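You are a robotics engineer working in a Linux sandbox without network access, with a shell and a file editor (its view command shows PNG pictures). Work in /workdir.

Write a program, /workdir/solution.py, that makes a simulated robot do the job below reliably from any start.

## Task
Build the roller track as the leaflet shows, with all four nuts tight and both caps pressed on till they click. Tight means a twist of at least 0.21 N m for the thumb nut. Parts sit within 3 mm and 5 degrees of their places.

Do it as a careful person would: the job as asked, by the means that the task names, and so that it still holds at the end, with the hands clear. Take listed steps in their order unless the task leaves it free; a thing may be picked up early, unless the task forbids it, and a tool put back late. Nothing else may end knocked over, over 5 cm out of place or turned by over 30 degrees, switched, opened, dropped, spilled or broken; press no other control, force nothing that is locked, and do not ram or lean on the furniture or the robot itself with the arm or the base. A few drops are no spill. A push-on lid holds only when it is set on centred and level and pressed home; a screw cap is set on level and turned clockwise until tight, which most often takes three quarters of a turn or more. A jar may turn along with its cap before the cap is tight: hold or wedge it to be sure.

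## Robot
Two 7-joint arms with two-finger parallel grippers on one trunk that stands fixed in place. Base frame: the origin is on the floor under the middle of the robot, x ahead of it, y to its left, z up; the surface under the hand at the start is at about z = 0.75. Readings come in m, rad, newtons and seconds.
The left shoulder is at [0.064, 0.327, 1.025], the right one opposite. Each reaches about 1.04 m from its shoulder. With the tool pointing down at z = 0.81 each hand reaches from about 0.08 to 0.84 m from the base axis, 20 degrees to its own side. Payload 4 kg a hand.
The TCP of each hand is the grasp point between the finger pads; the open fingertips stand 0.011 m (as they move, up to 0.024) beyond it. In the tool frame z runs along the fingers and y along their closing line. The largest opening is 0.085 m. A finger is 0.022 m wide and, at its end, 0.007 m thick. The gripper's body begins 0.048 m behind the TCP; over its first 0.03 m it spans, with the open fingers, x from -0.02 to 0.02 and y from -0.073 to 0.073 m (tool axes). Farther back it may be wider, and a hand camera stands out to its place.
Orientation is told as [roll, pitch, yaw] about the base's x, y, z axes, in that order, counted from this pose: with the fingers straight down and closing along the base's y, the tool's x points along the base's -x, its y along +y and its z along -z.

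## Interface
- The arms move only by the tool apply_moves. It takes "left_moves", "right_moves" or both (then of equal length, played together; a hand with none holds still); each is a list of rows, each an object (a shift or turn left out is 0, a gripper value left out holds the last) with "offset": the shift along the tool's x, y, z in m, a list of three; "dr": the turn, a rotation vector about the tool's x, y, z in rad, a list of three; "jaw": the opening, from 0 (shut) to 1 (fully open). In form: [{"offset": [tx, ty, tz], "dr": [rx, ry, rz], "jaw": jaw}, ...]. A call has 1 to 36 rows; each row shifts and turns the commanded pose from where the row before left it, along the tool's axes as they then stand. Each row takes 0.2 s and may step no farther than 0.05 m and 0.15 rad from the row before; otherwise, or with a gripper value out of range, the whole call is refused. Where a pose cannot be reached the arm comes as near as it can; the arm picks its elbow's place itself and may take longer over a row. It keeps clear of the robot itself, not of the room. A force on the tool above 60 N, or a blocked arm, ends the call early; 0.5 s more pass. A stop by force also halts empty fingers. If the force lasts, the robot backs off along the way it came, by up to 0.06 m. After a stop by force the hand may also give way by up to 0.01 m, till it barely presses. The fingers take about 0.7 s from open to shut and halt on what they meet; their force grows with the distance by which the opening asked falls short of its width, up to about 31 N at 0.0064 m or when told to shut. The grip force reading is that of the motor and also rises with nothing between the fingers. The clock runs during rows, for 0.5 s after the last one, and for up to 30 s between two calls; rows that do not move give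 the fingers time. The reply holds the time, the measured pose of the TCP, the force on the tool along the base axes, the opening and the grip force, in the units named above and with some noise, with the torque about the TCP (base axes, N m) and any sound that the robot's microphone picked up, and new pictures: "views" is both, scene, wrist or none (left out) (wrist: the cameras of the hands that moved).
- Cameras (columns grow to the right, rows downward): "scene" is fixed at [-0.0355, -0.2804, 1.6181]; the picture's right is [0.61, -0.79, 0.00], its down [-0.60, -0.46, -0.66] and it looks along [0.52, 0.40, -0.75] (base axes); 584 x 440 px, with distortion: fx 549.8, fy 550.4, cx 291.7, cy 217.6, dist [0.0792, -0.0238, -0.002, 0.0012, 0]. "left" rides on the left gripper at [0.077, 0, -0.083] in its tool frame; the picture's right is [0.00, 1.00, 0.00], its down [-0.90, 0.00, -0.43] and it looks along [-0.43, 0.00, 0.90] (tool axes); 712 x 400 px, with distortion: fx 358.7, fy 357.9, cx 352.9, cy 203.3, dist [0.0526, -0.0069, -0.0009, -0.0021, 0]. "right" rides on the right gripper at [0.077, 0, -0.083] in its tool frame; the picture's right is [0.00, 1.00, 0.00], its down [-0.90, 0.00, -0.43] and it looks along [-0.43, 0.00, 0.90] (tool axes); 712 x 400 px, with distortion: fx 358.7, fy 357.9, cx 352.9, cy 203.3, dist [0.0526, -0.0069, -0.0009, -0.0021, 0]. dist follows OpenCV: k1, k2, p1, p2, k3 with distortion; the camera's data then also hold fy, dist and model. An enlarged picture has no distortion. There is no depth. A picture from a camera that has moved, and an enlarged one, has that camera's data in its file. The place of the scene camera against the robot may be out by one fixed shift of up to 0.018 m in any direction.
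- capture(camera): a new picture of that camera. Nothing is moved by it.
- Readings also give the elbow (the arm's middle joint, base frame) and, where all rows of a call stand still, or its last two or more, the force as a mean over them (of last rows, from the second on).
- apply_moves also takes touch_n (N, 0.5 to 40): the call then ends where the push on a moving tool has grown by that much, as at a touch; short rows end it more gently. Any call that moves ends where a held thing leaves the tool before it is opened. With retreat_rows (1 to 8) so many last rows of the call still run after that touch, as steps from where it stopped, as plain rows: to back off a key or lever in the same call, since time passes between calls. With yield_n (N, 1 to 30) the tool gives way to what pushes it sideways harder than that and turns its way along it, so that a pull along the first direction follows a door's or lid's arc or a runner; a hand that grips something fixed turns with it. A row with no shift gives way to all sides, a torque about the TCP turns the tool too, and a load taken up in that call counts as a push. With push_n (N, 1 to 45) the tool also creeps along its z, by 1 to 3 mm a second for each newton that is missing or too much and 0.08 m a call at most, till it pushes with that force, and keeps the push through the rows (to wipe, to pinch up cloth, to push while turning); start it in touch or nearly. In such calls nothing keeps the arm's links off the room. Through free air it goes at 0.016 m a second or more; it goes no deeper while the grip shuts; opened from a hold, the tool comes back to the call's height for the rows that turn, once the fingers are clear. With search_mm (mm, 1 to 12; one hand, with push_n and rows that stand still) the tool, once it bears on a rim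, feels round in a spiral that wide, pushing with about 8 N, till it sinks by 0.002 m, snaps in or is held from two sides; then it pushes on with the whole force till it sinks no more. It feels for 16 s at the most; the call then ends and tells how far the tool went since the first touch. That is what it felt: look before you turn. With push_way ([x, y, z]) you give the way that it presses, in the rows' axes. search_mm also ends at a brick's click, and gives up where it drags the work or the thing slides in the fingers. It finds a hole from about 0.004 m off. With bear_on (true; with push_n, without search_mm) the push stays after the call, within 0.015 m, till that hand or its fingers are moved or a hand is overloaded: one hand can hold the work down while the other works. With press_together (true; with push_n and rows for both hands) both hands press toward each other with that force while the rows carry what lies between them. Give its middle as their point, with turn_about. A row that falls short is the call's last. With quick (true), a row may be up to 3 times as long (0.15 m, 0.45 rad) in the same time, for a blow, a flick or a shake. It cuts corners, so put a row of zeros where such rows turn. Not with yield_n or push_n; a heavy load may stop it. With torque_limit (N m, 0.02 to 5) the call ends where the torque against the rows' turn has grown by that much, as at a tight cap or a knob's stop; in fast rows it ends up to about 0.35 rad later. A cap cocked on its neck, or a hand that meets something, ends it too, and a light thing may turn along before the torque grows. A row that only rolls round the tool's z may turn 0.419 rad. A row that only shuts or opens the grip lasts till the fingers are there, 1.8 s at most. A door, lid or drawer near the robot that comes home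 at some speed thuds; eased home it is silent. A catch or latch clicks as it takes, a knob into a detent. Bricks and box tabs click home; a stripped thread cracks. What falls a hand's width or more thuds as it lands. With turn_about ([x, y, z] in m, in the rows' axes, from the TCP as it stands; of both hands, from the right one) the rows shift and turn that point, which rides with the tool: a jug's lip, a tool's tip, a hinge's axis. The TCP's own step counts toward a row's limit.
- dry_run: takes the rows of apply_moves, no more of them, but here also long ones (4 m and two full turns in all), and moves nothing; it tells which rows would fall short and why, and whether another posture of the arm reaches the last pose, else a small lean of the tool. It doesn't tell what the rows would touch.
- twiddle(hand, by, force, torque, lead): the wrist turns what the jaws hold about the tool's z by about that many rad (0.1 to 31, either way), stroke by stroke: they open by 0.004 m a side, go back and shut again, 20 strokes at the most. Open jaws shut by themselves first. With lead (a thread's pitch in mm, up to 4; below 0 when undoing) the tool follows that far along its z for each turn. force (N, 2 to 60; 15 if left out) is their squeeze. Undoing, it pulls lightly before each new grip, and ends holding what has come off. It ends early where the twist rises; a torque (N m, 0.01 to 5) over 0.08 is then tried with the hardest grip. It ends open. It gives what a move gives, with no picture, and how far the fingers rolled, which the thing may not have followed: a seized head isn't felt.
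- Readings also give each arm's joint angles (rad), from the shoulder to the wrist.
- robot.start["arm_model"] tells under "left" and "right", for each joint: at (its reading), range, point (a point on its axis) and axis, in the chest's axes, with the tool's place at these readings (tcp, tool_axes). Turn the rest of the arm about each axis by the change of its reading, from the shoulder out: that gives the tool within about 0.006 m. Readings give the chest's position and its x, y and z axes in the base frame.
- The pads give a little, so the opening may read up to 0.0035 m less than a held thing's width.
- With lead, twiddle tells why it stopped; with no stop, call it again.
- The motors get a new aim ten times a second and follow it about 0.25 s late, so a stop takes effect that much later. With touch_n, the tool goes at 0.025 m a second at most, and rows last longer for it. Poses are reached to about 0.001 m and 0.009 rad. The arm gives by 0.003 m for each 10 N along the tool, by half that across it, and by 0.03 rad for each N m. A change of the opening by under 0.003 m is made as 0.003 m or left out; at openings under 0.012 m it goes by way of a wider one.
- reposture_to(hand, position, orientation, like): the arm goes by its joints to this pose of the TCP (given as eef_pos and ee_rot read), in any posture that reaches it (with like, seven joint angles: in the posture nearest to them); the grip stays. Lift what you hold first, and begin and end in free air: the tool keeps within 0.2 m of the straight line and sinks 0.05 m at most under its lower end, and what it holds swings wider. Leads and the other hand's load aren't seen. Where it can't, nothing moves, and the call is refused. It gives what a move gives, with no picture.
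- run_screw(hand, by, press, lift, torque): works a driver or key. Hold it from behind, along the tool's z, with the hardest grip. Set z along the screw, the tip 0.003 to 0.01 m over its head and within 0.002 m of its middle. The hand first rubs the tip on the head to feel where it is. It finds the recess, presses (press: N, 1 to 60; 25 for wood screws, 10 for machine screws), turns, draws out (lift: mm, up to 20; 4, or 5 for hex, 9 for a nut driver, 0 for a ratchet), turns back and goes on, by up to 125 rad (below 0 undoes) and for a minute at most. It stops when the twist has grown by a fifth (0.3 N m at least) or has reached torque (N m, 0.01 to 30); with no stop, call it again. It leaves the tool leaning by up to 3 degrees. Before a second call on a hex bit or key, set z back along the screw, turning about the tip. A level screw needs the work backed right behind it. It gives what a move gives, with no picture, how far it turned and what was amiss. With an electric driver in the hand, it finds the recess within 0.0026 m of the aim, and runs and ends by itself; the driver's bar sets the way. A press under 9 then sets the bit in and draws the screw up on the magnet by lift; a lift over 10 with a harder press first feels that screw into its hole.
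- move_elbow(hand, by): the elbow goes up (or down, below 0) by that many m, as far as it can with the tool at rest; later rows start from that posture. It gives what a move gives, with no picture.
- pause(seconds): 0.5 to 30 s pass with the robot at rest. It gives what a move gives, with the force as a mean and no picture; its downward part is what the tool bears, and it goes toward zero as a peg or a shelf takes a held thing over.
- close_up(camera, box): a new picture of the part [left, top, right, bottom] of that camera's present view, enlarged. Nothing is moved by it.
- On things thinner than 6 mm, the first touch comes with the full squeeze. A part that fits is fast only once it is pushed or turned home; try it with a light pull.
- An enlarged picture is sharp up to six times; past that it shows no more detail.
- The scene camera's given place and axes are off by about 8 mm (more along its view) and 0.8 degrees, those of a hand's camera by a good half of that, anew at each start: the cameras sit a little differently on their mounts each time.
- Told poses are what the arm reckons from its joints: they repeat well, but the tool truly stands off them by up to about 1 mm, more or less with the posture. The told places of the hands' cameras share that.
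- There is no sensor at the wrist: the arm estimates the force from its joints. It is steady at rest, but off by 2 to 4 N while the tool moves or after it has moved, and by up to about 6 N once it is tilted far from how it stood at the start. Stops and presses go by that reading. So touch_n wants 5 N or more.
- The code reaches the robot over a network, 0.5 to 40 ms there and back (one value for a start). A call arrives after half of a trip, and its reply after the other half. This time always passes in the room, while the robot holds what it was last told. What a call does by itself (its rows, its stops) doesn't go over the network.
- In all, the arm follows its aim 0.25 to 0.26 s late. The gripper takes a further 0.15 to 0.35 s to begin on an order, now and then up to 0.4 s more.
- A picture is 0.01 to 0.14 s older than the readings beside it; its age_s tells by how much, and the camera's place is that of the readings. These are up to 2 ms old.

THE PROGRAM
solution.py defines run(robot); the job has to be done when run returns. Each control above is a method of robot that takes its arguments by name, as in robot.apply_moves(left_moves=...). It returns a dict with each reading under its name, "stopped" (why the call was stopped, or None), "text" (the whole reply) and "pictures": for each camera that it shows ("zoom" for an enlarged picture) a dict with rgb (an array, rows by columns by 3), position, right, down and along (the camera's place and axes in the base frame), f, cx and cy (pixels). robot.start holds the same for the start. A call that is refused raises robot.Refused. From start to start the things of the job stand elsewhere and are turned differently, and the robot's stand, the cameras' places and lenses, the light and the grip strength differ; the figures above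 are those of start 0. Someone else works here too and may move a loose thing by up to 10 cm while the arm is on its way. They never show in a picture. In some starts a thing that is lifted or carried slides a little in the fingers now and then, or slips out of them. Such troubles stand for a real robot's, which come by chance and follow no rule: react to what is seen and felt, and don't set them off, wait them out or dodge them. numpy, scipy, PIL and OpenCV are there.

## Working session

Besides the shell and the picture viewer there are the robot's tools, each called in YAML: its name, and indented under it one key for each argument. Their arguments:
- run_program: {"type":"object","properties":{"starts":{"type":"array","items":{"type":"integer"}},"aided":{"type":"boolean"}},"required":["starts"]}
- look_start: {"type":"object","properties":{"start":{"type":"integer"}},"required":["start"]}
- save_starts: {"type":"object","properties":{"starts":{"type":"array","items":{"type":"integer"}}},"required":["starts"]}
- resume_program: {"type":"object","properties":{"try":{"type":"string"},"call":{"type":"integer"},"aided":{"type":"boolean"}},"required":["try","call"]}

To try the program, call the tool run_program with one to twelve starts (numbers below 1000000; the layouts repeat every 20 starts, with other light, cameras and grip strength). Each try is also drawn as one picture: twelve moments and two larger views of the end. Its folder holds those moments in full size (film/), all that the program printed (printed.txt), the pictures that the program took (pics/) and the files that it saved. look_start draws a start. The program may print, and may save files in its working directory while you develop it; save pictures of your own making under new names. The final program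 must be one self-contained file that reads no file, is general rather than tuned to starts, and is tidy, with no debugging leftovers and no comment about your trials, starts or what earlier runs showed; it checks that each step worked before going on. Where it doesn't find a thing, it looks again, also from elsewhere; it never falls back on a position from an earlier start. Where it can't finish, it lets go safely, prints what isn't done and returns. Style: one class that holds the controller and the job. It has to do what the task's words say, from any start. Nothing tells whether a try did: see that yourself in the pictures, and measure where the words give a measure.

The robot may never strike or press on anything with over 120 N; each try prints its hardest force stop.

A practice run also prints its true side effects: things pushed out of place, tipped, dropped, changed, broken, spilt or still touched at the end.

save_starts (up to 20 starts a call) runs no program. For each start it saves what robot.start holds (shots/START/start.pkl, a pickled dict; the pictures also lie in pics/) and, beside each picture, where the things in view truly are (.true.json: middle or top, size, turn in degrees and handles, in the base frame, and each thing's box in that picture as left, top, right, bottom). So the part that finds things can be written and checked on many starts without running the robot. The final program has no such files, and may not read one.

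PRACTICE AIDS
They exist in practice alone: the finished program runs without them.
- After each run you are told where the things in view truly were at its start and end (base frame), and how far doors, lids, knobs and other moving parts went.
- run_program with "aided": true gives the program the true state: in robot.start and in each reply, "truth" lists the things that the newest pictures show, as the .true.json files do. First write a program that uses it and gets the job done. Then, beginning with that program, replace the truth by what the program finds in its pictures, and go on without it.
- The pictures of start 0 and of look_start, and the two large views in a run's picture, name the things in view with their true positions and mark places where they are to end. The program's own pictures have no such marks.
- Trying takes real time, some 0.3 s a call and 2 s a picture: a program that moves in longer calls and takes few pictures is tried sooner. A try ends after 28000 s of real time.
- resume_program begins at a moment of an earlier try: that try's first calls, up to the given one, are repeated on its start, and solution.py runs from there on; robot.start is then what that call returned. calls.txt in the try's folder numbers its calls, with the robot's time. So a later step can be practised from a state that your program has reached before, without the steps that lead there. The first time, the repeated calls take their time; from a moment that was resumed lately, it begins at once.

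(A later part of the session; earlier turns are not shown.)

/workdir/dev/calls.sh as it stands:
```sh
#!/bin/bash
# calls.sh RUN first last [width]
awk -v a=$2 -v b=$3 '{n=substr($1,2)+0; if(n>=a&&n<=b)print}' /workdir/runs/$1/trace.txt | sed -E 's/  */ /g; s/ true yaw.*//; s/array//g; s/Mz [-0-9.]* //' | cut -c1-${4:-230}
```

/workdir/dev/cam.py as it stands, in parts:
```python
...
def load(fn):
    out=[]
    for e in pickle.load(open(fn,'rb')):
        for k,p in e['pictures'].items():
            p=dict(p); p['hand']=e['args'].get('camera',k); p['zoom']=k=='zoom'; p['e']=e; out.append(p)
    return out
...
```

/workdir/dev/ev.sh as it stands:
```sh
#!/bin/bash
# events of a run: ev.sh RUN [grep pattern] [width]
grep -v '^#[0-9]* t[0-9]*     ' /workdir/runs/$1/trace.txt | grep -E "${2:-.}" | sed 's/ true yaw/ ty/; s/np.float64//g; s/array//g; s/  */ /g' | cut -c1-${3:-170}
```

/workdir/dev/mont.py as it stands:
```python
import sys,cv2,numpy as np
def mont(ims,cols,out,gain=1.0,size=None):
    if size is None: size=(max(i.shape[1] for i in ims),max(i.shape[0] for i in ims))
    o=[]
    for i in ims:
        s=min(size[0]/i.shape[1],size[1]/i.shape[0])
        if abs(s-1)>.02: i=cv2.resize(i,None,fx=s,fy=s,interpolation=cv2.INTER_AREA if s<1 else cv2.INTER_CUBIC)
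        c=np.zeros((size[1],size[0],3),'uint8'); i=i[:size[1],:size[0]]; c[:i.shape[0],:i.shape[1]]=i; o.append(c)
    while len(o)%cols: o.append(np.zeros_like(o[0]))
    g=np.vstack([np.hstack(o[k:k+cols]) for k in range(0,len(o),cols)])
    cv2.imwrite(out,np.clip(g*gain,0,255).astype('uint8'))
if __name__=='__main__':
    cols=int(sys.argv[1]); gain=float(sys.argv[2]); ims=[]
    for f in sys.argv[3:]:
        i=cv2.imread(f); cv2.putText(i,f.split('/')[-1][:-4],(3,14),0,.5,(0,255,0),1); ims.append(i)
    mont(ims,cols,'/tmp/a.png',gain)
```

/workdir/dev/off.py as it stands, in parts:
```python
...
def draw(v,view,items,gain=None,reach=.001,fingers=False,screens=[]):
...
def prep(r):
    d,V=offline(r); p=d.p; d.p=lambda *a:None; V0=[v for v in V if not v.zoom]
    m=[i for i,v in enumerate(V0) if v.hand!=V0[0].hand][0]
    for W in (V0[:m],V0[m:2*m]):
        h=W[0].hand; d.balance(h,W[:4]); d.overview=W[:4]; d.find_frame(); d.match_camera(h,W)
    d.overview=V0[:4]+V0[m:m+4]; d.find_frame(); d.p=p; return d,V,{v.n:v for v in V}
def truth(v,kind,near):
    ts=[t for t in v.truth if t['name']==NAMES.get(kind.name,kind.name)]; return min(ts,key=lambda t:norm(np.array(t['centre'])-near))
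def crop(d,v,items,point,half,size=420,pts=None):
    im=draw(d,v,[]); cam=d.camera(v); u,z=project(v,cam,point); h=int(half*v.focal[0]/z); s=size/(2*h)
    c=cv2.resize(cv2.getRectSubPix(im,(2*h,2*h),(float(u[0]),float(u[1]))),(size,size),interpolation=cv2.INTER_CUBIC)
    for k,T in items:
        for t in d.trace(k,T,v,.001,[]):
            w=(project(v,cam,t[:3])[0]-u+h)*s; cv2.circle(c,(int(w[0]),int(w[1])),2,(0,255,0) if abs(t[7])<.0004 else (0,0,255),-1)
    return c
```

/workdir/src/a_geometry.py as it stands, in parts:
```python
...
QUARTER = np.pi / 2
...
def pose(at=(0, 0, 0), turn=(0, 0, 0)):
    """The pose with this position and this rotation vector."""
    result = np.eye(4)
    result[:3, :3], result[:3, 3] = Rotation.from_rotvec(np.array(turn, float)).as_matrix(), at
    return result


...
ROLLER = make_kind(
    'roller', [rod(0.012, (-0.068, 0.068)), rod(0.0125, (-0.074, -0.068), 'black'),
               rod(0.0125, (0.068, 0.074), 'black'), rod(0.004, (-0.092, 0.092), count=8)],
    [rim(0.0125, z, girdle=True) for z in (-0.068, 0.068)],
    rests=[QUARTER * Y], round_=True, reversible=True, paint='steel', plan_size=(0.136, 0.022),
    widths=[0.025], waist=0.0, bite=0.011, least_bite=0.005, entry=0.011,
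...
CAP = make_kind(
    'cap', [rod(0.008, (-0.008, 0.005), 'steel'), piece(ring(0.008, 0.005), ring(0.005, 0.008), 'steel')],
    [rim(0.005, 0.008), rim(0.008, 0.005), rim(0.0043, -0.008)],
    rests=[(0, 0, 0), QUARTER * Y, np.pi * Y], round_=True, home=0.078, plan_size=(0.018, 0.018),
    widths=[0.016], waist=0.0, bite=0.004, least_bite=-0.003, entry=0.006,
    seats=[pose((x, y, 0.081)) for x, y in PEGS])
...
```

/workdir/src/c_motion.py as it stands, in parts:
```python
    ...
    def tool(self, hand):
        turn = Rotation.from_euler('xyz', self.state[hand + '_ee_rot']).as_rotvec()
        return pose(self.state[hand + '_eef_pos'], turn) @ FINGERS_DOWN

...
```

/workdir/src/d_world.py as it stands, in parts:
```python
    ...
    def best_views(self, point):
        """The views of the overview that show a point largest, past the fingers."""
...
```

View /tmp/a.png

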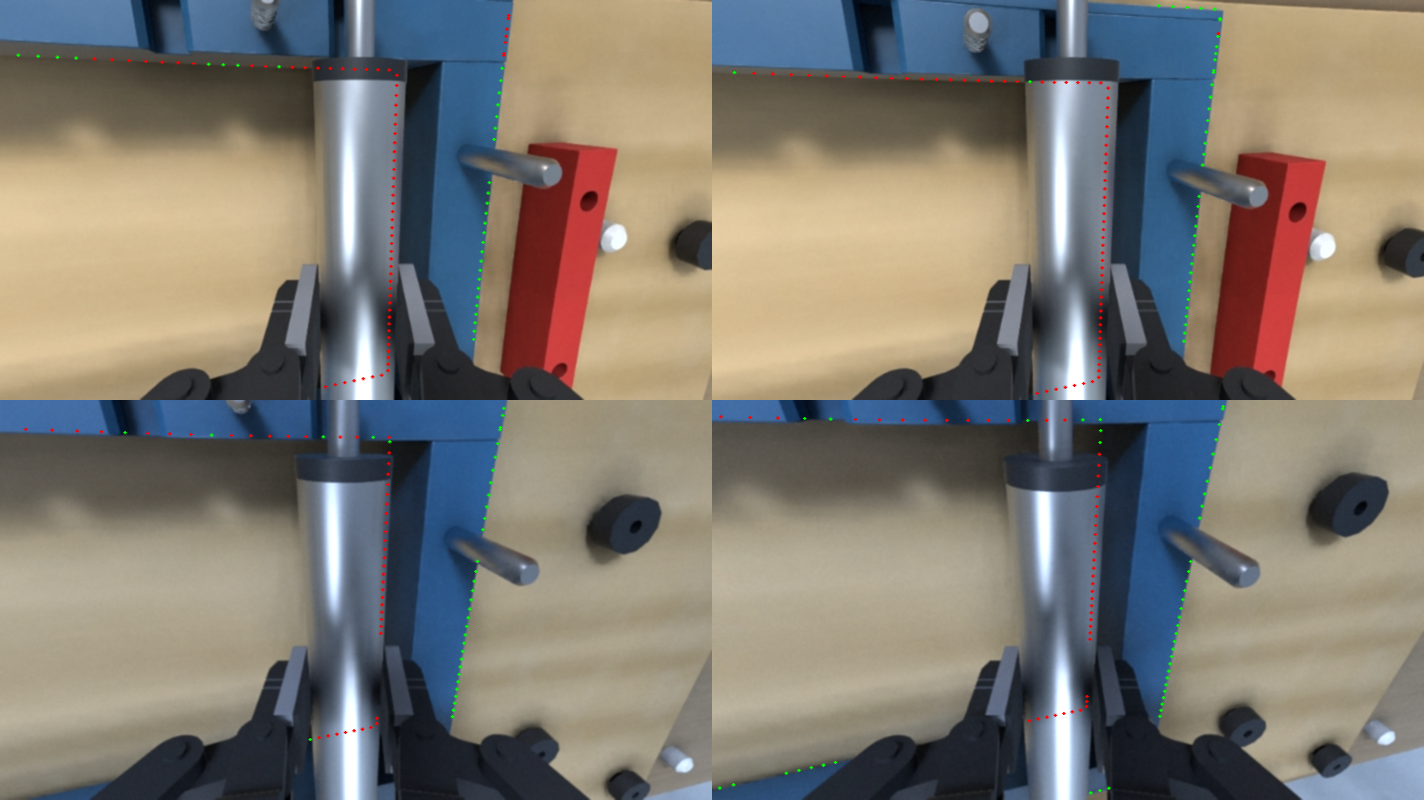

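```bash
cd /workdir && cat /tmp/t10.py | head -30; cat > /tmp/u2.py <<'E'
exec(open('/workdir/dev/off.py').read())
ims=[]
for r,ns in (('011_start2',(57,205)),('011_start9',(57,163))):
    d,V,N=prep(r)
    for n in ns:
        v=N[n]; 
        g=np.eye(4)@pose((0,0,.0126))@pose(turn=QUARTER*Y)
        T=v.tool@g
        print(r,n,v.zoom,v.rgb.shape,v.focal, T[:3,3]-truth(v,ROLLER,T[:3,3])['centre'])
        ims.append(draw(d,v,[(ROLLER,T)]))
mont(ims,2,'/tmp/a.png')
E
python3 /tmp/u2.py
```

```text
exec(open('/workdir/dev/off.py').read())
ims=[]
for r in ('010_start8','010_start3'):
    d,V,N=prep(r); d.p=lambda *a:None; print(r,d.err(FRAME,d.frame.pose)[:24])
    for l in open(f'/workdir/runs/{r}/trace.txt'):
        w=l.split()
        if len(w)>3 and w[2]=='inhand' and ('roller' in l or 'cap' in l or 'nut' in l):
            k=ROLLER if 'roller' in l else CAP if 'cap' in l else NUT; v=N[int(w[0][1:])]; t=truth(v,k,v.tool[:3,3]); c=np.array(t['centre'])
            T=pose(c+[0,0,-.001],turn_of(v.tool@pose(turn=QUARTER*Y))) if k is ROLLER else pose(c+[0,0,-.001])
            if k is ROLLER: T=nudged(T,turn=v.tool[:3,1]*np.arcsin(T[2,2])*np.sign(T[:3,2]@v.tool[:3,0])*-1)
            f=d.fit(k,T,[v],[.001,.0007,.001,.01,.01,.005],.003,axes=v.tool[:3,:3])
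            print(k.name[:3],v.n,'%.2f'%f.support,np.round((f.pose[:3,3]-c)@v.tool[:3,:3]*1e3,1),np.round(turn_of(f.pose@inv(T))@v.tool[:3,:3]*1e3),end=' | ' if v.n%2 else '\n')
            if v.n in(50,141,415): ims.append(crop(d,v,[(k,f.pose)],placed(v.tool,np.array([.07,0,.012])) if k is ROLLER else c,.022 if k is ROLLER else .014))
mont(ims,3,'/tmp/a.png')
011_start2 57 True (398, 712, 3) [361.2 361.2] [-0.0008 -0.      0.0006]
011_start2 205 True (398, 712, 3) [361.2 361.2] [0.0012 0.0006 0.002 ]
011_start9 57 True (398, 712, 3) [361.2 361.2] [0.0001 0.0011 0.0018]
011_start9 163 True (398, 712, 3) [361.2 361.2] [ 0.0011  0.0002 -0.0015]
```

View /tmp/a.png

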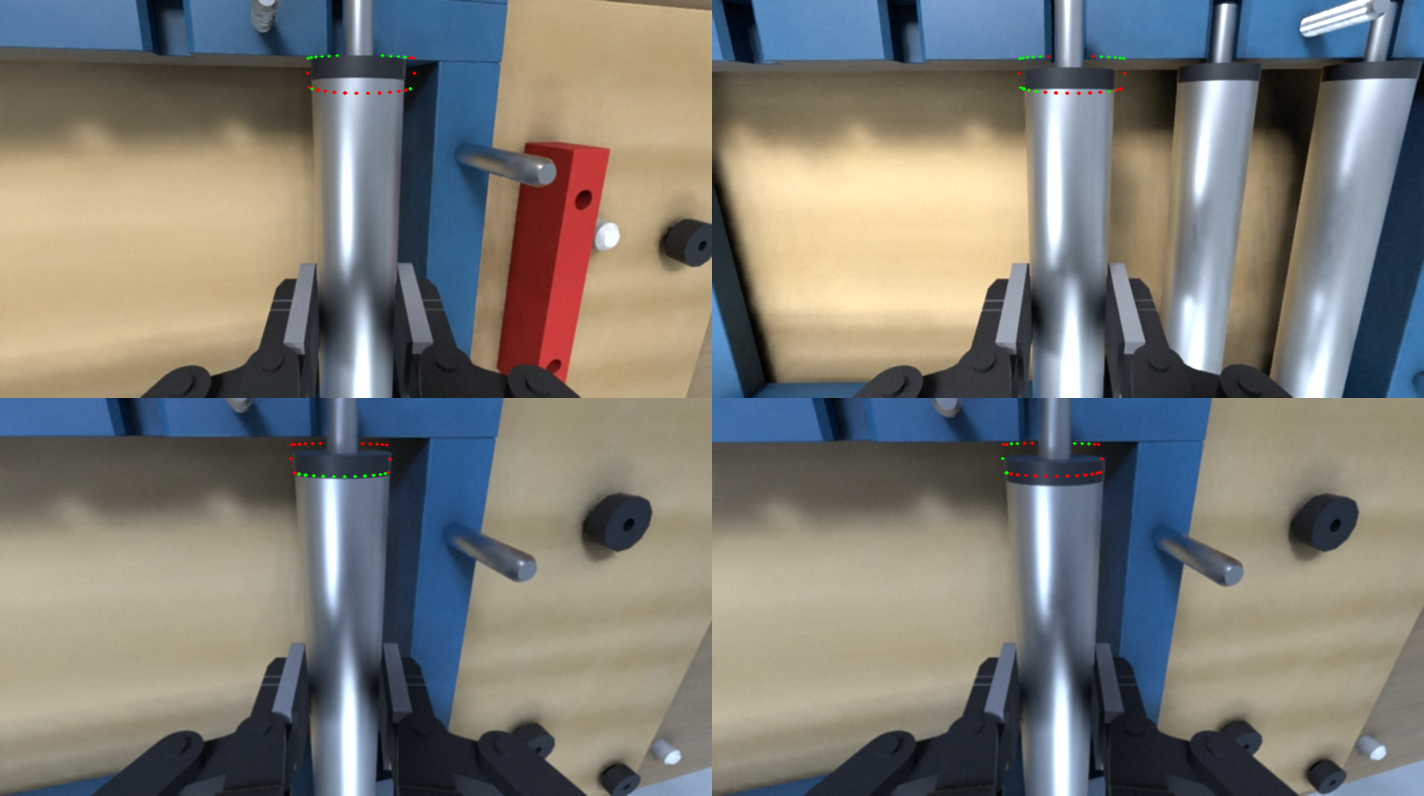

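```bash
cd /workdir && dev/ev.sh 011_start3 '.' 190 | sed -n '38,75p'
```

```text
#130 t188 track sup 0.78 [ 0.7 0.1 -0. ] yaw 0.8 err [ 0.5 -0.1 -1.6] ty -90.0 tilt 0
#135 t193 track sup 0.66 [-0.2 0.1 0. ] yaw -0.4 err [ 0.3 0.1 -1.6] ty -90.0 tilt 0
#136 t193 confirm sup 0.74 [1.1 0.1 1. ] roller [0.6614 0.1651 0.7909] z[ 1. 0.01 -0. ] x[-0.005 0. ] err [ 0.4 0.1 -1.1] ty -90.0 tilt 90
#136 t193 plan roller {} 0.0s ('left', 0.17, 'pick', ([-90., 0., 0.]), 'place', ([180., -0., 0.]), 'grip', ([ 0. , 0. , 12.6]))
#139 t197 identify sup 0.78 last 0.79 roller [0.4708 0.3753 0.772 ] z[-0. 1. -0.] x[ 0. -0.] err [ 0.8 0.3 -2. ] ty 0.0 tilt 90
#139 t197 plan roller {} 0.0s ('left', 0.05, 'pick', ([-90., -0., -0.]), 'place', ([180., -0., 0.]), 'grip', ([ 0. , -0. , 12.6]))
#146 t208 inhand sup 0.76/0.84 [-0.2 -0.1 0.3] [ -0. -13. -0.] roller [0.6607 0.2155 0.813 ] z[-1. 0.01 0.01] x[-0.013 0.002] err [-0.3 0.5 -2. ] ty -69.0 tilt 90
#147 t208 track sup 0.85 [ 0.1 -0.1 -0. ] yaw -0.1 err [ 0.4 -0.1 -1.6] ty -90.0 tilt 0
#152 t214 track sup 0.93 [-0.2 0. 0. ] yaw 1.0 err [ 0.2 -0. -1.6] ty -90.0 tilt 0
#153 t214 confirm sup 0.78 [-0.3 -0.2 0.2] roller [0.6598 0.2148 0.7901] z[ 1. 0. -0.01] x[-0.013 -0. ] err [-0.2 0.8 -1.9] ty -90.0 tilt 90
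#153 t214 plan guide rail {} 0.0s ('left', 0.19, 'pick', ([90., 0., -0.]), 'place', ([90., 0., 0.]), 'grip', ([ 0. , -0. , 19.4]))
#156 t218 identify sup 0.93 last 0.93 guide rail [0.5201 0.0799 0.7641] z[-0. 0. 1.] x[0. 1.] err [ 0.1 -0.1 -0.9] ty -90.0 tilt 0
#156 t218 plan guide rail {} 0.0s ('left', 0.07, 'pick', ([90., -0., -0.]), 'place', ([90., 0., 0.]), 'grip', ([ 0. , -0. , 19.4]))
#163 t225 inhand sup 0.85/0.85 [-0. 0.1 0. ] [ 0. -2. 2.] guide rail [0.5754 0.0891 0.8419] z[ 0. 0. -1.] x[-0.001 -1. ] err [-0.6 0.1 -1.1] ty -90.0 tilt 0
#164 t225 track sup 0.64 [-0.1 -0. -0. ] yaw 1.2 err [ 0. -0. -1.6] ty -90.0 tilt 0
#169 t231 track sup 0.72 [-0.4 -0. 0. ] yaw 2.8 err [-0.4 -0. -1.6] ty -90.0 tilt 0
#170 t231 confirm sup 0.90 [0.7 0.4 0.4] guide rail [0.5753 0.0901 0.8034] z[ 0. -0.01 1. ] x[-0.001 1. ] err [ 0.3 0.1 -1.6] ty -90.0 tilt 0
#170 t231 plan guide rail {} 0.0s ('left', 0.07, 'pick', ([90., 0., 0.]), 'place', ([90., 0., 0.]), 'grip', ([ 0. , -0. , 19.4]))
#197 t265 survey frame [0.6183 0.0788 0.7559] z[0. 0. 1.] x[0.999 0.035] err [ 0.3 0.8 -1.6] ty -88.0 tilt 0 [('rolle', []), ('guide', [0.92]), ('thumb', [0.94, 0.94, 0.93, 0.71]), ('end s',
#197 t265 plan guide rail {} 0.0s ('left', 0.34, 'pick', ([90., -0., -0.]), 'place', ([92., 0., 0.]), 'grip', ([ 0. , -0. , 19.4]))
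#200 t288 identify sup 0.92 last 0.90 guide rail [0.4666 0.081 0.7627] z[-0. 0. 1.] x[-0.001 1. ] err [-0.4 1. -2.3] ty -90.0 tilt 0
#200 t288 plan guide rail {} 0.0s ('left', 0.2, 'pick', ([90., -0., -0.]), 'place', ([92., 0., 0.]), 'grip', ([ 0. , 0. , 19.4]))
#207 t297 inhand sup 0.87/0.87 [-0. 0.2 -0. ] [ 0. -0. 1.] guide rail [0.7024 0.0971 0.8413] z[-0. 0. -1.] x[ 0.04 -0.999] err [-0.6 1.1 -2.7] ty -88.0 tilt 0
#208 t297 track sup 0.00 [0. 0. 0.] yaw 35.1 err [ 0.3 0.8 -1.6] ty -88.0 tilt 0
#213 t303 track sup 0.30 [0. 0. 0.] yaw 35.1 err [ 0.3 0.8 -1.6] ty -88.0 tilt 0
#214 t303 confirm sup 0.90 [ 0.4 -0. -0.1] guide rail [0.7031 0.0968 0.8028] z[ 0. -0. 1.] x[-0.032 0.999] err [ 0.1 0.8 -2.2] ty -88.0 tilt 0
#214 t303 plan guide rail {} 0.0s ('left', 0.08, 'pick', ([92., 0., 0.]), 'place', ([92., 0., 0.]), 'grip', ([ 0. , -0. , 19.4]))
#242 t342 survey frame [0.5908 0.0819 0.7559] z[0. 0. 1.] x[0.997 0.071] err [-0.2 0.9 -1.6] ty -86.0 tilt 0 [('rolle', []), ('guide', []), ('thumb', [0.93, 0.92, 0.91, 0.74]), ('end s', [0.
#242 t342 plan thumb nut {} 0.0s ('left', 0.1, 'pick', ([25., -0., 0.]), 'place', ([139., 0., 0.]), 'grip', ([-0. , 0. , 19.4]))
#245 t362 identify sup 0.90 last 0.85 thumb nut [ 0.5109 -0.1299 0.764 ] z[0. 0. 1.] x[0.371 0.928] err [-0.1 1.1 -2. ] ty -174.0 tilt 0
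#245 t362 plan thumb nut {} 0.0s ('left', 0.08, 'pick', ([38., 0., -0.]), 'place', ([139., 0., 0.]), 'grip', ([-0. , -0. , 19.4]))
#252 t372 inhand sup 0.80/0.81 [ 0.5 -0.2 -0.4] [-1. 1. 0.] thumb nut [ 0.5139 -0.0101 0.8447] z[-0. 0.01 1. ] x[-0.753 0.658] err [-0.1 -0.1 -2.3] ty -74.0 tilt 1
#253 t372 track sup 0.85 [-0.2 -0.4 0. ] yaw 71.6 err [-0.4 0.5 -1.6] ty -86.0 tilt 0
#257 t383 inhand sup 0.87/0.87 [ 0.4 -0. -0.3] [-0. 1. 0.] thumb nut [ 0.5128 -0.0105 0.842 ] z[0. 0. 1.] x[-0.757 0.653] err [-0.2 -0.5 -2. ] ty -74.0 tilt 0
#258 t383 track sup 0.85 [ 0.1 0. -0. ] yaw 72.1 err [-0.3 0.6 -1.6] ty -86.0 tilt 0
#264 t407 track sup 0.84 [-0.2 0.1 0. ] yaw 71.8 err [-0.5 0.7 -1.6] ty -86.0 tilt 0
#265 t407 confirm sup 0.86 [-0.3 -0.1 -0.2] thumb nut [ 0.5116 -0.0093 0.8237] z[-0.01 0. 1. ] x[0.997 0.072] err [-0.4 0.7 -2.3] ty -77.0 tilt 0
#265 t407 plan guide rail {} 0.0s ('left', 0.15, 'pick', ([94., 0., 0.]), 'place', ([94., 0., 0.]), 'grip', ([ 0. , -0. , 19.4]))
```

```bash
cd /workdir && dev/ev.sh 011_start19 'cap|TROUB' 190 | grep -v survey | head -30; echo; dev/ev.sh 011_start13 'TROUB|identify.*nut' 190; dev/ev.sh 011_start9 'identify.*(nut|stop)' 190
```

```text
#388 t1278 plan cap {} 0.0s ('right', 0.5, 'pick', ([-55., -0., -0.]), 'place', ([-149., -0., 0.]), 'grip', ([-0., 0., 20.]))
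#393 t1291 identify sup 0.81 last 0.83 cap [ 0.6913 -0.2015 0.7664] z[-0. 0. 1.] x[-0.616 0.788] err [ 0.3 -0.5 0.4] ty -120.0 tilt 0
#393 t1291 plan cap {} 0.0s ('right', 0.37, 'pick', ([-52., -0., -0.]), 'place', ([-149., -0., 0.]), 'grip', ([ 0., -0., 20.]))
#400 t1301 inhand sup 0.78/0.51 [0.8 0.2 0.4] [2. 1. 0.] cap [ 0.5497 -0.0769 0.8559] z[ 0. -0. 1.] x[-0.858 -0.514] err [ 0.7 0.1 -0.1] ty 143.0 tilt 0
#407 t1306 confirm sup 0.89 [ 0.3 -0.3 0.1] cap [ 0.5489 -0.0778 0.8385] z[-0. 0. 1.] x[1. 0.012] err [ 0.9 -0.8 0.5] ty 143.0 tilt 0
#407 t1306 plan cap {} 0.0s ('right', 0.18, 'pick', ([-176., -0., -0.]), 'place', ([-134., -0., 0.]), 'grip', ([-0., -0., 22.]))
#410 t1310 identify sup 0.89 last 0.84 cap [ 0.5944 -0.3519 0.761 ] z[0. 0. 1.] x[0.749 0.663] err [ 1.4 -0.9 3. ] ty -1.0 tilt 180
#410 t1310 plan cap {} 0.1s ('right', 0.23, 'pick', ([177., 0., 0.]), 'place', ([-134., -0., 0.]), 'grip', ([-0. , -0. , 22.5]))
#417 t1318 inhand sup 0.75/0.34 [-0.1 0.6 -0.3] [ 0. -1. -0.] cap [ 0.6388 -0.0776 0.857 ] z[-0. 0. 1.] x[-0.696 -0.718] err [ 0.8 -0.6 3. ] ty 47.0 tilt 180
#422 t1338 inhand sup 0.74/0.39 [-0. -0.2 -0.1] [-2. -3. -0.] cap [ 0.6392 -0.0803 0.8507] z[0.01 0.01 1. ] x[-0.687 -0.727] err [ 1.2 -0.3 3.7] ty 48.0 tilt 178
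#427 t1357 inhand sup 0.74/0.68 [ 0. 0.2 -0.2] [-1. -2. 0.] cap [ 0.6381 -0.0794 0.8519] z[0. 0.01 1. ] x[-0.69 -0.724] err [ 1.1 -0.4 2.9] ty 47.0 tilt 179
#432 t1376 inhand sup 0.74/0.33 [-0.1 -0.3 -0.3] [-1. -1. 0.] cap [ 0.6377 -0.0797 0.8498] z[0. 0.01 1. ] x[-0.687 -0.727] err [0.7 0.3 2.8] ty 48.0 tilt 179
#435 t1395 TROUBLE the cap does not go into its seat
#462 t1431 plan cap {} 0.1s ('right', 0.45, 'pick', ([-83., -0., -0.]), 'place', ([-134., -0., 0.]), 'grip', ([ 0. , -0. , 22.5]))
#466 t1451 identify sup 0.87 last 0.84 cap [ 0.5942 -0.3518 0.7614] z[-0. 0. 1.] x[-0.182 0.983] err [0.2 0.2 3.4] ty -3.0 tilt 179
#466 t1451 plan cap {} 0.0s ('right', 0.24, 'pick', ([-80., -0., -0.]), 'place', ([-134., -0., 0.]), 'grip', ([ 0. , -0. , 22.1]))
#473 t1461 inhand sup 0.75/0.73 [0.7 0.6 0.2] [-1. -1. -0.] cap [ 0.6388 -0.0761 0.8551] z[0. 0. 1.] x[-0.697 -0.717] err [ 0.8 -0.1 3.1] ty -58.0 tilt 180
#478 t1480 inhand sup 0.77/0.81 [-0. -0.1 -0.1] [-0. -3. -0.] cap [ 0.638 -0.0803 0.8516] z[0. 0.01 1. ] x[-0.688 -0.725] err [ 1. -0.3 3.6] ty -59.0 tilt 179
#483 t1500 inhand sup 0.78/0.42 [-0.4 -0.1 -0.5] [-1. -3. 0.] cap [ 0.6388 -0.077 0.8505] z[ 0. -0. 1.] x[-0.685 -0.728] err [0.8 0. 3.5] ty -59.0 tilt 180
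#488 t1520 inhand sup 0.75/0.70 [ 0.3 -0. 0.1] [-1. -2. -0.] cap [ 0.6398 -0.0778 0.8504] z[ 0.01 -0. 1. ] x[-0.688 -0.725] err [ 0.8 -0.8 3.4] ty -60.0 tilt 179
#491 t1538 TROUBLE the cap does not go into its seat
#518 t1574 plan cap {} 0.1s ('right', 0.46, 'pick', ([-84., -0., -0.]), 'place', ([-134., -0., 0.]), 'grip', ([ 0. , 0. , 22.6]))
#522 t1593 identify sup 0.91 last 0.85 cap [ 0.5943 -0.3533 0.7615] z[0. 0. 1.] x[0.211 0.978] err [ 0.3 -0.3 3.5] ty -6.0 tilt 180
#522 t1593 plan cap {} 0.0s ('right', 0.22, 'pick', ([-87., -0., 0.]), 'place', ([-134., -0., 0.]), 'grip', ([ 0., 0., 22.]))
#529 t1602 inhand sup 0.73/0.55 [0.7 0.3 0.4] [ 1. -2. 0.] cap [ 0.6392 -0.0763 0.855 ] z[-0. 0. 1.] x[-0.698 -0.716] err [ 1.2 -0.3 3. ] ty -54.0 tilt 180
#534 t1622 inhand sup 0.78/0.72 [-0.8 0.4 -0.9] [ 1. -3. -0.] cap [ 0.6368 -0.0754 0.8516] z[0. 0. 1.] x[-0.707 -0.707] err [ 0.8 -0.4 2.6] ty -61.0 tilt 179
#539 t1641 inhand sup 0.76/0.68 [-0. -0.2 -0.3] [ 0. -3. 0.] cap [ 0.6382 -0.0766 0.8503] z[ 0.01 -0. 1. ] x[-0.687 -0.727] err [ 1.2 -0.6 3.3] ty -60.0 tilt 179
#544 t1661 inhand sup 0.73/0.69 [0.6 0.2 0.3] [-1. -2. 0.] cap [ 0.6391 -0.079 0.8511] z[0. 0.01 1. ] x[-0.688 -0.725] err [1.1 0. 3.1] ty -60.0 tilt 179
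#547 t1679 TROUBLE the cap does not go into its seat
#574 t1714 plan cap {} 0.0s ('right', 0.34, 'pick', ([-86., -0., -0.]), 'place', ([-134., -0., 0.]), 'grip', ([ 0. , 0. , 21.2]))

#196 t269 identify sup 0.71 last 0.00 thumb nut [ 0.5394 -0.2332 0.765 ] z[-0. 0. 1.] x[-0.504 0.863] err [ 84.4 -15.2 -1. ] ty 174.0 tilt 0
#196 t269 TROUBLE the thumb nut is not where it was
#220 t316 identify sup 0.92 last 0.87 thumb nut [ 0.4557 -0.2185 0.7645] z[0. 0. 1.] x[ 0.995 -0.101] err [ 0.7 -0.5 -1.5] ty 174.0 tilt 0
#240 t360 identify sup 0.94 last 0.88 thumb nut [ 0.5501 -0.332 0.7648] z[-0. -0. 1.] x[-0.348 -0.938] err [ 1.1 0. -1.2] ty 148.0 tilt 0
#257 t381 identify sup 0.85 last 0.88 thumb nut [ 0.3538 -0.2762 0.7656] z[0. 0. 1.] x[ 0.965 -0.261] err [ 0.8 -0.2 -0.4] ty -136.0 tilt 0
#274 t403 identify sup 0.91 last 0.89 thumb nut [ 0.4344 -0.3914 0.7563] z[-0. -0. 1.] x[-0.941 -0.339] err [ 0.4 -0.4 -1.7] ty -125.0 tilt 0
#401 t609 identify sup 0.88 last 0.85 thumb nut [ 0.5457 -0.173 0.7647] z[ 0. -0. 1.] x[ 0.694 -0.72 ] err [-0.3 -1. -1.3] ty -54.0 tilt 0
#446 t702 identify sup 0.88 last 0.86 thumb nut [ 0.6966 -0.1863 0.7651] z[ 0. -0. 1.] x[ 0.863 -0.505] err [-0.4 -0.3 -0.9] ty 85.0 tilt 0
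#489 t776 identify sup 0.71 last 0.00 thumb nut [ 0.451 -0.2154 0.7657] z[0. 0. 1.] x[ 0.971 -0.239] err [-23. 62.6 -0.3] ty -139.0 tilt 0
#515 t831 identify sup 0.87 last 0.85 thumb nut [ 0.5219 -0.257 0.7648] z[0. 0. 1.] x[0.113 0.994] err [-1.1 0. -1.2] ty -44.0 tilt 0
#533 t867 identify sup 0.91 last 0.90 thumb nut [ 0.474 -0.278 0.7647] z[-0. 0. 1.] x[-0.788 0.615] err [ 0. -0. -1.3] ty -139.0 tilt 0
#615 t1720 identify sup 0.80 last 0.93 end stop [ 0.808 -0.2154 0.7596] z[ 0.99 -0.16 -0. ] x[0.164 0.986] err [-1. -0.4 -0.4] ty 170.0 tilt 90
#626 t1740 identify sup 0.92 last 0.92 end stop [ 0.6638 -0.1755 0.8249] z[ 0.01 -1. -0. ] x[0. 0.] err [ 0.8 -0.5 -1.1] ty -180.0 tilt 90
#631 t1753 identify sup 0.89 last 0.80 end stop [ 0.662 -0.1754 0.8258] z[-0.01 1. -0. ] x[ 0. -0.] err [-1. -0.4 -0.2] ty -180.0 tilt 90
```

```bash
cd /workdir && cat > /tmp/u3.py <<'E'
exec(open('/workdir/dev/off.py').read())
ims=[]
d,V,N=prep('011_start19')
for n in (393,410,417,466):
    v=N[n]; t=truth(v,CAP,v.tool[:3,3]); c=np.array(t['centre'])
    ims.append(crop(d,v,[],c,.018,350))
d.state=N[410].state
c=np.array([.593,-.351,.758])
for v in d.best_views(c): ims.append(crop(d,v,[],c,.018,350))
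c=np.array([.692,-.201,.766])
for v in d.best_views(c): ims.append(crop(d,v,[],c,.018,350))
mont(ims,4,'/tmp/a.png')
E
python3 /tmp/u3.py; dev/calls.sh 011_start3 265 275 260
```

```text
#265 t407 confirm sup 0.86 [-0.3 -0.1 -0.2] thumb nut [ 0.5116 -0.0093 0.8237] z[-0.01 0. 1. ] x[0.997 0.072] err [-0.4 0.7 -2.3]
#265 t407 plan guide rail {} 0.0s ('left', 0.15, 'pick', ([94., 0., 0.]), 'place', ([94., 0., 0.]), 'grip', ([ 0. , -0. , 19.4]))
#266 t408 apply l [0.5045 0.0911 0.9008] [0. 0. 1.64] F [0.1, -0.9, 0.6] w 0.0497 q [ 0.1 0.7 -0.6 1.5 0.4 1.1 0.7] 
#267 t409 apply l [0.5043 0.0902 0.8821] [-0. -0. 1.64] F [-0.5, 0.2, 2.1] w 0.0497 q [ 0.1 0.7 -0.6 1.5 0.4 1. 0.6] 
#268 t411 apply l [0.5056 0.0901 0.8507] [-0. -0. 1.64] F [0.1, 0.9, 1.7] w 0.0305 q [ 0.1 0.8 -0.6 1.6 0.5 1. 0.6] 
#269 t412 apply l [0.5042 0.0906 0.8346] [ 0. -0. 1.64] F [-1.4, 0.3, 2.1] w 0.0308 q [ 0.2 0.8 -0.6 1.6 0.5 0.9 0.6] stopped in row 6 (left hand): the force on the tool changed by as much as was asked; the commanded pose now lies on the row's line, as far alo
#269 t412 TROUBLE the fingers met something above the guide rail
#270 t414 pause r [ 0.4002 -0.4995 1.0299] [ 0. 0. -1.57] F [-1.6, -0.1, 0.1] w 0.0853 q [-1. 0.2 -0.6 1.7 0.1 1.3 1.9] 
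#271 t415 apply l [0.5043 0.0906 0.8346] [-0. -0. 1.65] F [-0.4, -0.4, 0.4] w 0.0416 q [ 0.2 0.8 -0.6 1.6 0.5 0.9 0.6] 
#272 t416 apply l [0.5047 0.091 0.8604] [-0. -0. 1.65] F [-0.9, -0.3, -0.1] w 0.0416 q [ 0.1 0.7 -0.6 1.6 0.5 1. 0.6] 
#273 t417 apply l [0.5045 0.0911 0.9098] [0. 0. 1.65] F [-0.8, -0.2, 0.2] w 0.0605 q [ 0.1 0.7 -0.6 1.5 0.4 1.1 0.7] 
#274 t418 apply l [0.505 0.0912 0.9714] [0. 0. 1.65] F [-0.7, -0.7, 0.1] w 0.0605 q [ 0.1 0.6 -0.6 1.4 0.4 1.3 0.7] 
#275 t422 repos l [0.4 0.5 1.0305] [0. 0. 1.58] F [-0.6, -1.0, 0.0] w 0.0605 q [-0.9 0.2 -0.6 1.7 0.1 1.3 1.9] Traceback (most recent call last):
  File "/tmp/u3.py", line 5, in <module>
    v=N[n]; t=truth(v,CAP,v.tool[:3,3]); c=np.array(t['centre'])
              ~~~~~^^^^^^^^^^^^^^^^^^^^
  File "<string>", line 36, in truth
ValueError: min() iterable argument is empty
```

View /tmp/a.png

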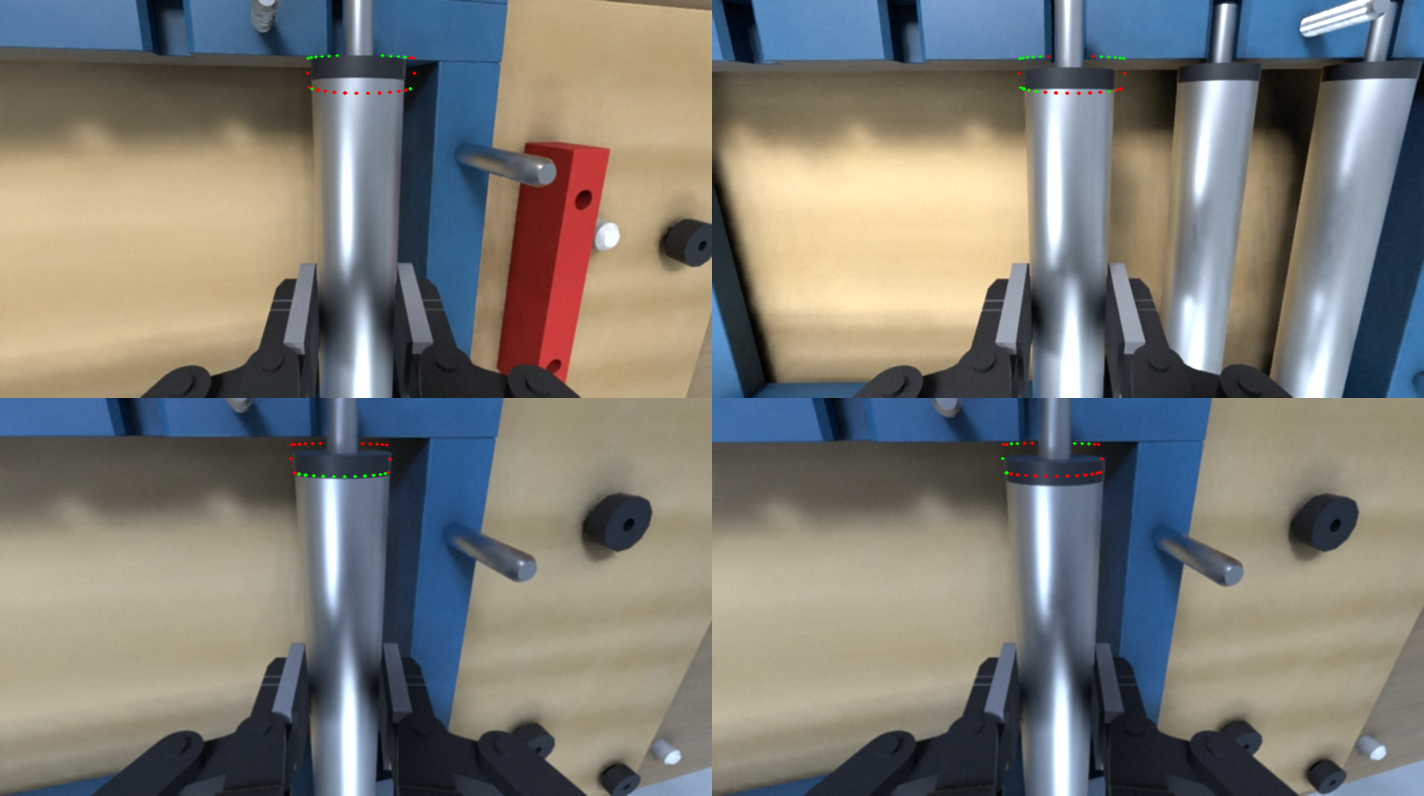

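```bash
cd /workdir && cat > /tmp/u3.py <<'E'
exec(open('/workdir/dev/off.py').read())
ims=[]
d,V,N=prep('011_start19')
for n,c in ((393,(.692,-.201,.766)),(410,(.593,-.351,.758)),(417,(.638,-.077,.854)),(466,(.594,-.352,.758))):
    ims.append(crop(d,N[n],[],np.array(c),.018,300))
c=np.array([.593,-.351,.758])
for v in d.best_views(c): ims.append(crop(d,v,[],c,.018,300))
c=np.array([.692,-.201,.766])
for v in d.best_views(c): ims.append(crop(d,v,[],c,.018,300))
mont(ims,4,'/tmp/a.png')
E
python3 /tmp/u3.py; ls runs/011_start3/film | head -20
```

```text
00_0s.png
01_24s.png
02_62s.png
03_99s.png
04_125s.png
05_162s.png
06_191s.png
07_239s.png
08_323s.png
09_403s.png
10_517s.png
11_635s.png
```

View /tmp/a.png

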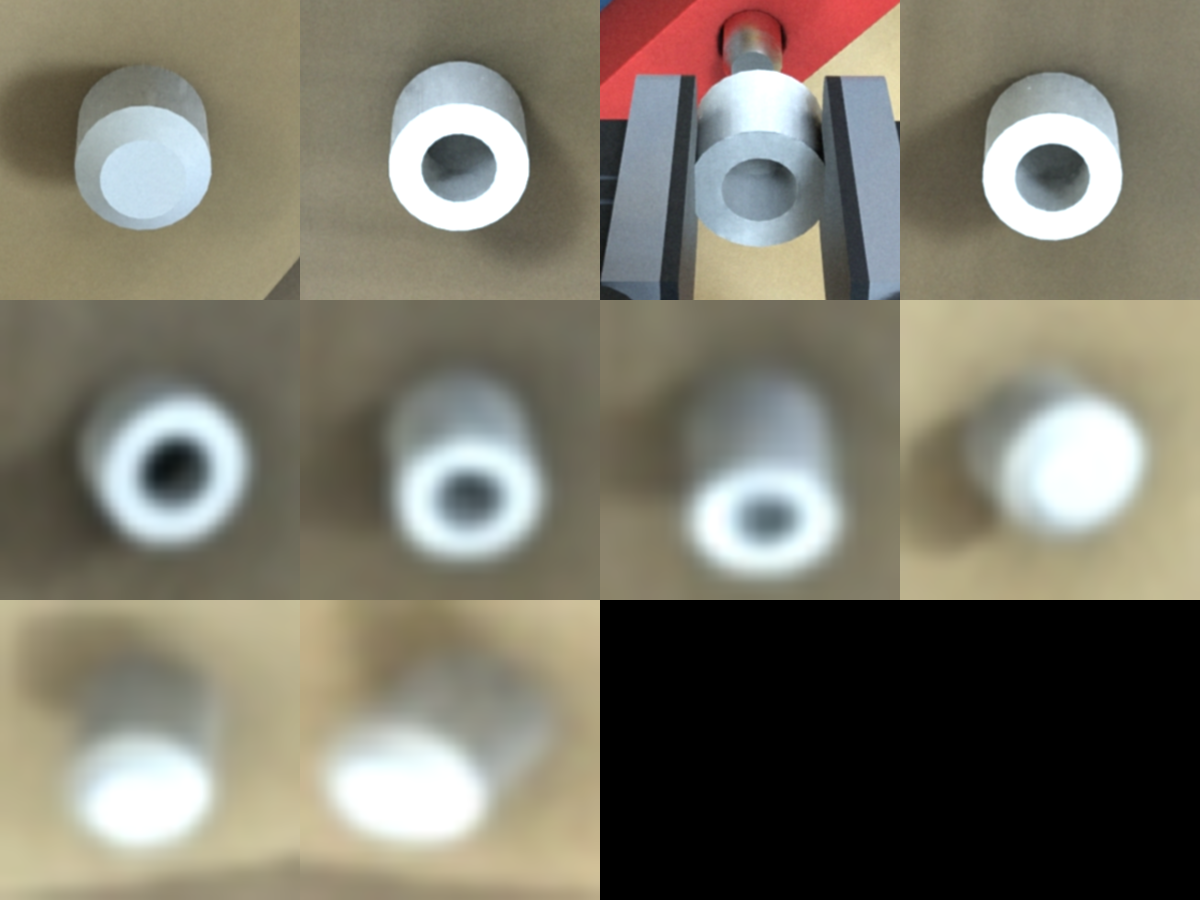

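```bash
cd /workdir && cat > /tmp/u4.py <<'E'
import pickle
L=pickle.load(open('/workdir/runs/011_start3/log.pkl','rb'))
last=None
for e in L:
    if e['n']<160 or not e.get('truth'): continue
    s=[(t['name'][:5],t['centre'],t['yaw'],t['tilt']) for t in e['truth'] if t['name'] in('guide rail','track frame')]
    if s!=last: print(e['n'],round(e['time']),s)
    last=s
    if e['n']>280: break
E
python3 /tmp/u4.py | cut -c1-220; dev/calls.sh 011_start3 171 180 200;  dev/calls.sh 011_start3 214 225 200; dev/calls.sh 011_start3 252 264 250
```

```text
163 225 [('track', [0.66, 0.075, 0.797], -90.0, 0), ('guide', [0.576, 0.089, 0.843], -90.0, 0), ('guide', [0.468, 0.08, 0.765], -90.0, 0)]
164 225 [('track', [0.66, 0.075, 0.797], -90.0, 0), ('guide', [0.575, 0.089, 0.843], -90.0, 0), ('guide', [0.468, 0.08, 0.765], -90.0, 0)]
169 231 [('track', [0.66, 0.075, 0.797], -90.0, 0), ('guide', [0.575, 0.09, 0.805], -90.0, 0), ('guide', [0.468, 0.08, 0.765], -90.0, 0)]
182 249 [('track', [0.618, 0.078, 0.797], -88.0, 0), ('guide', [0.533, 0.09, 0.805], -88.0, 0), ('guide', [0.467, 0.08, 0.765], -90.0, 0)]
207 297 [('track', [0.618, 0.078, 0.797], -88.0, 0), ('guide', [0.533, 0.09, 0.805], -88.0, 0), ('guide', [0.703, 0.096, 0.844], -88.0, 0)]
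213 303 [('track', [0.618, 0.078, 0.797], -88.0, 0), ('guide', [0.533, 0.09, 0.805], -88.0, 0), ('guide', [0.703, 0.096, 0.805], -88.0, 0)]
227 325 [('track', [0.591, 0.081, 0.797], -86.0, 0), ('guide', [0.5, 0.09, 0.82], -89.0, 9), ('guide', [0.675, 0.103, 0.805], -86.0, 0)]
252 372 [('track', [0.591, 0.081, 0.797], -86.0, 0), ('guide', [0.5, 0.09, 0.82], -89.0, 7), ('guide', [0.675, 0.103, 0.805], -86.0, 0)]
253 372 [('track', [0.591, 0.081, 0.797], -86.0, 0), ('guide', [0.5, 0.09, 0.82], -89.0, 8), ('guide', [0.675, 0.103, 0.805], -86.0, 0)]
257 383 [('track', [0.591, 0.081, 0.797], -86.0, 0), ('guide', [0.494, 0.089, 0.805], -92.0, 0), ('guide', [0.675, 0.103, 0.805], -86.0, 0)]
#171 t233 apply l [0.5751 0.0896 0.8823] [ 0. -0. 1.57] F [-0.1, 0.5, 0.6] w 0.0491 q [ 0.1 0.8 -0.6 1.3 0.5 1.2 0.8] 
#172 t234 apply l [0.5747 0.0889 0.8499] [0. 0.01 1.57] F [0.3, -1.7, 0.7] w 0.03 q [ 0.1 0.9 -0.6 1.3 0.5 1.1 0.8] 
#173 t235 apply l [0.5746 0.0902 0.8217] [ 0. -0. 1.57] F [0.2, -0.9, 1.0] w 0.03 q [ 0.1 0.9 -0.6 1.3 0.5 1. 0.8] 
#174 t236 apply l [0.5745 0.0902 0.8231] [ 0. -0. 1.57] F [0.4, -1.7, 1.0] w 0.0189 q [ 0.1 0.9 -0.6 1.3 0.5 1.1 0.8] 
#175 t239 apply l [0.5313 0.091 0.8251] [-0.02 0. 1.6 ] F [12.7, -0.1, 2.0] w 0.0192 q [ 0.2 0.8 -0.6 1.5 0.5 0.9 0.7] 
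#176 t240 apply l [0.5313 0.0907 0.8249] [-0.02 0. 1.6 ] F [0.3, -0.1, 1.4] w 0.03 q [ 0.2 0.8 -0.6 1.5 0.5 0.9 0.7] 
#177 t241 apply l [0.5225 0.0898 0.848 ] [ 0. -0. 1.58] F [-0.7, 0.4, 0.6] w 0.03 q [ 0.1 0.8 -0.6 1.5 0.5 1. 0.7] 
#178 t243 apply l [0.5222 0.0901 0.8975] [ 0. -0. 1.58] F [0.3, -0.8, 1.5] w 0.0599 q [ 0.1 0.7 -0.6 1.4 0.4 1.1 0.7] 
#179 t244 apply l [0.5218 0.0905 0.9715] [ 0. -0. 1.58] F [-0.8, -1.0, 1.6] w 0.0599 q [ 0.1 0.6 -0.6 1.3 0.4 1.3 0.8] 
#180 t247 repos l [0.3997 0.5002 1.0298] [0. 0. 1.57] F [0.1, -1.4, 0.4] w 0.0599 q [-1. 0.2 -0.6 1.7 0.2 1.3 1.9] 
#214 t303 confirm sup 0.90 [ 0.4 -0. -0.1] guide rail [0.7031 0.0968 0.8028] z[ 0. -0. 1.] x[-0.032 0.999] err [ 0.1 0.8 -2.2]
#214 t303 plan guide rail {} 0.0s ('left', 0.08, 'pick', ([92., 0., 0.]), 'place', ([92., 0., 0.]), 'grip', ([ 0. , -0. , 19.4]))
#215 t306 apply l [0.5342 0.0904 0.9012] [0. 0. 1.6] F [-1.3, -0.2, 0.0] w 0.0491 q [ 0.2 0.7 -0.5 1.4 0.3 1.1 0.8] 
#216 t306 apply l [0.5322 0.0909 0.8818] [-0. -0. 1.61] F [-1.1, -0.8, 2.0] w 0.0491 q [ 0.2 0.7 -0.5 1.4 0.3 1.1 0.8] 
#217 t308 apply l [0.5331 0.0903 0.8504] [-0. 0. 1.6] F [0.3, -0.9, 0.5] w 0.03 q [ 0.2 0.8 -0.4 1.5 0.4 1. 0.8] 
#218 t310 apply l [0.5319 0.0915 0.8219] [0. 0. 1.6] F [0.1, -0.6, 0.6] w 0.03 q [ 0.2 0.8 -0.4 1.5 0.4 0.9 0.8] 
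#219 t311 apply l [0.5321 0.0904 0.8225] [0. 0. 1.6] F [-1.1, -0.1, 1.3] w 0.0189 q [ 0.2 0.8 -0.4 1.5 0.4 0.9 0.8] 
#220 t313 apply l [0.5037 0.0908 0.824 ] [-0.01 0. 1.63] F [13.4, -0.5, 1.4] w 0.0192 q [ 0.2 0.7 -0.4 1.6 0.4 0.8 0.7] 
#221 t316 apply l [0.5023 0.0914 0.8244] [0.01 0. 1.6 ] F [-0.1, -0.6, -0.1] w 0.03 q [ 0.2 0.8 -0.4 1.6 0.4 0.9 0.7] 
#222 t316 apply l [0.4973 0.0912 0.8483] [0. 0. 1.61] F [5.5, 0.5, -1.2] w 0.0308 q [ 0.2 0.7 -0.4 1.6 0.4 0.9 0.7] 
#223 t318 apply l [0.4947 0.0906 0.8982] [0.01 0. 1.61] F [0.0, -0.1, 0.9] w 0.0599 q [ 0.2 0.6 -0.5 1.5 0.3 1. 0.8] 
#224 t319 apply l [0.4939 0.0907 0.9704] [0.01 0. 1.61] F [0.5, 0.1, -0.7] w 0.0599 q [ 0.2 0.6 -0.5 1.4 0.3 1.2 0.8] 
#225 t323 repos l [0.3992 0.5004 1.0307] [-0. 0. 1.57] F [0.6, -0.7, 0.5] w 0.0599 q [-0.9 0.2 -0.6 1.7 0.1 1.3 1.9] 
#252 t372 inhand sup 0.80/0.81 [ 0.5 -0.2 -0.4] [-1. 1. 0.] thumb nut [ 0.5139 -0.0101 0.8447] z[-0. 0.01 1. ] x[-0.753 0.658] err [-0.1 -0.1 -2.3]
#253 t372 track sup 0.85 [-0.2 -0.4 0. ] yaw 71.6 err [-0.4 0.5 -1.6]
#254 t373 apply l [ 0.5117 -0.0093 0.8644] [-0. 0. 2.43] F [-1.1, 1.3, 4.0] w 0.0267 q [ 0.4 0.8 -0.4 1.3 0.4 1.1 -0.2] stopped in row 4 (left hand): the force on the tool changed by as much as was asked; the commanded pose now lies on the row's line
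#255 t382 apply l [ 0.5095 -0.0135 0.8493] [-0.01 -0.01 2.43] F [-0.9, -1.0, 2.0] w 0.0267 q [ 0.4 0.8 -0.4 1.3 0.4 1.1 -0.2] the left tool went since the first touch: [-0.0015, -0.0041, -0.0148] | stopped in row 8 (left hand): it sank and bears agai
#256 t383 apply l [ 0.5117 -0.0098 0.8611] [ 0. -0. 2.43] F [-0.8, -0.8, 0.9] w 0.0267 q [ 0.4 0.8 -0.4 1.3 0.4 1.1 -0.2] 
#257 t383 inhand sup 0.87/0.87 [ 0.4 -0. -0.3] [-0. 1. 0.] thumb nut [ 0.5128 -0.0105 0.842 ] z[0. 0. 1.] x[-0.757 0.653] err [-0.2 -0.5 -2. ]
#258 t383 track sup 0.85 [ 0.1 0. -0. ] yaw 72.1 err [-0.3 0.6 -1.6]
#259 t385 apply l [ 0.5112 -0.0077 0.8492] [ 0. -0.01 2.43] F [0.7, 0.2, 1.7] w 0.0267 q [ 0.4 0.8 -0.4 1.3 0.4 1.1 -0.2] stopped in row 6 (left hand): the force on the tool changed by as much as was asked; the commanded pose now lies on the row's li
#260 t402 apply l [ 0.5106 -0.0086 0.8427] [-0. 0.01 2.42] F [3.7, -1.7, 8.8] w 0.0265 q [ 0.4 0.8 -0.4 1.3 0.3 1. -0.2] the left tool went since the first touch: [-0.0002, 0.0001, -0.0003]
#261 t404 apply l [ 0.5106 -0.0085 0.8426] [-0. 0.01 2.42] F [-1.1, 0.3, 1.3] w 0.0375 q [ 0.4 0.8 -0.4 1.3 0.3 1. -0.2] 
#262 t405 apply l [ 0.5068 -0.0071 0.8609] [-0. -0. 2.43] F [-0.8, 0.7, 0.0] w 0.0375 q [ 0.4 0.8 -0.4 1.3 0.3 1.1 -0.2] 
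#263 t407 apply l [ 0.5068 -0.0075 0.9112] [-0. -0. 2.43] F [0.0, -0.6, 0.5] w 0.0605 q [ 0.4 0.7 -0.4 1.3 0.3 1.2 -0.1] 
#264 t407 track sup 0.84 [-0.2 0.1 0. ] yaw 71.8 err [-0.5 0.7 -1.6]
```

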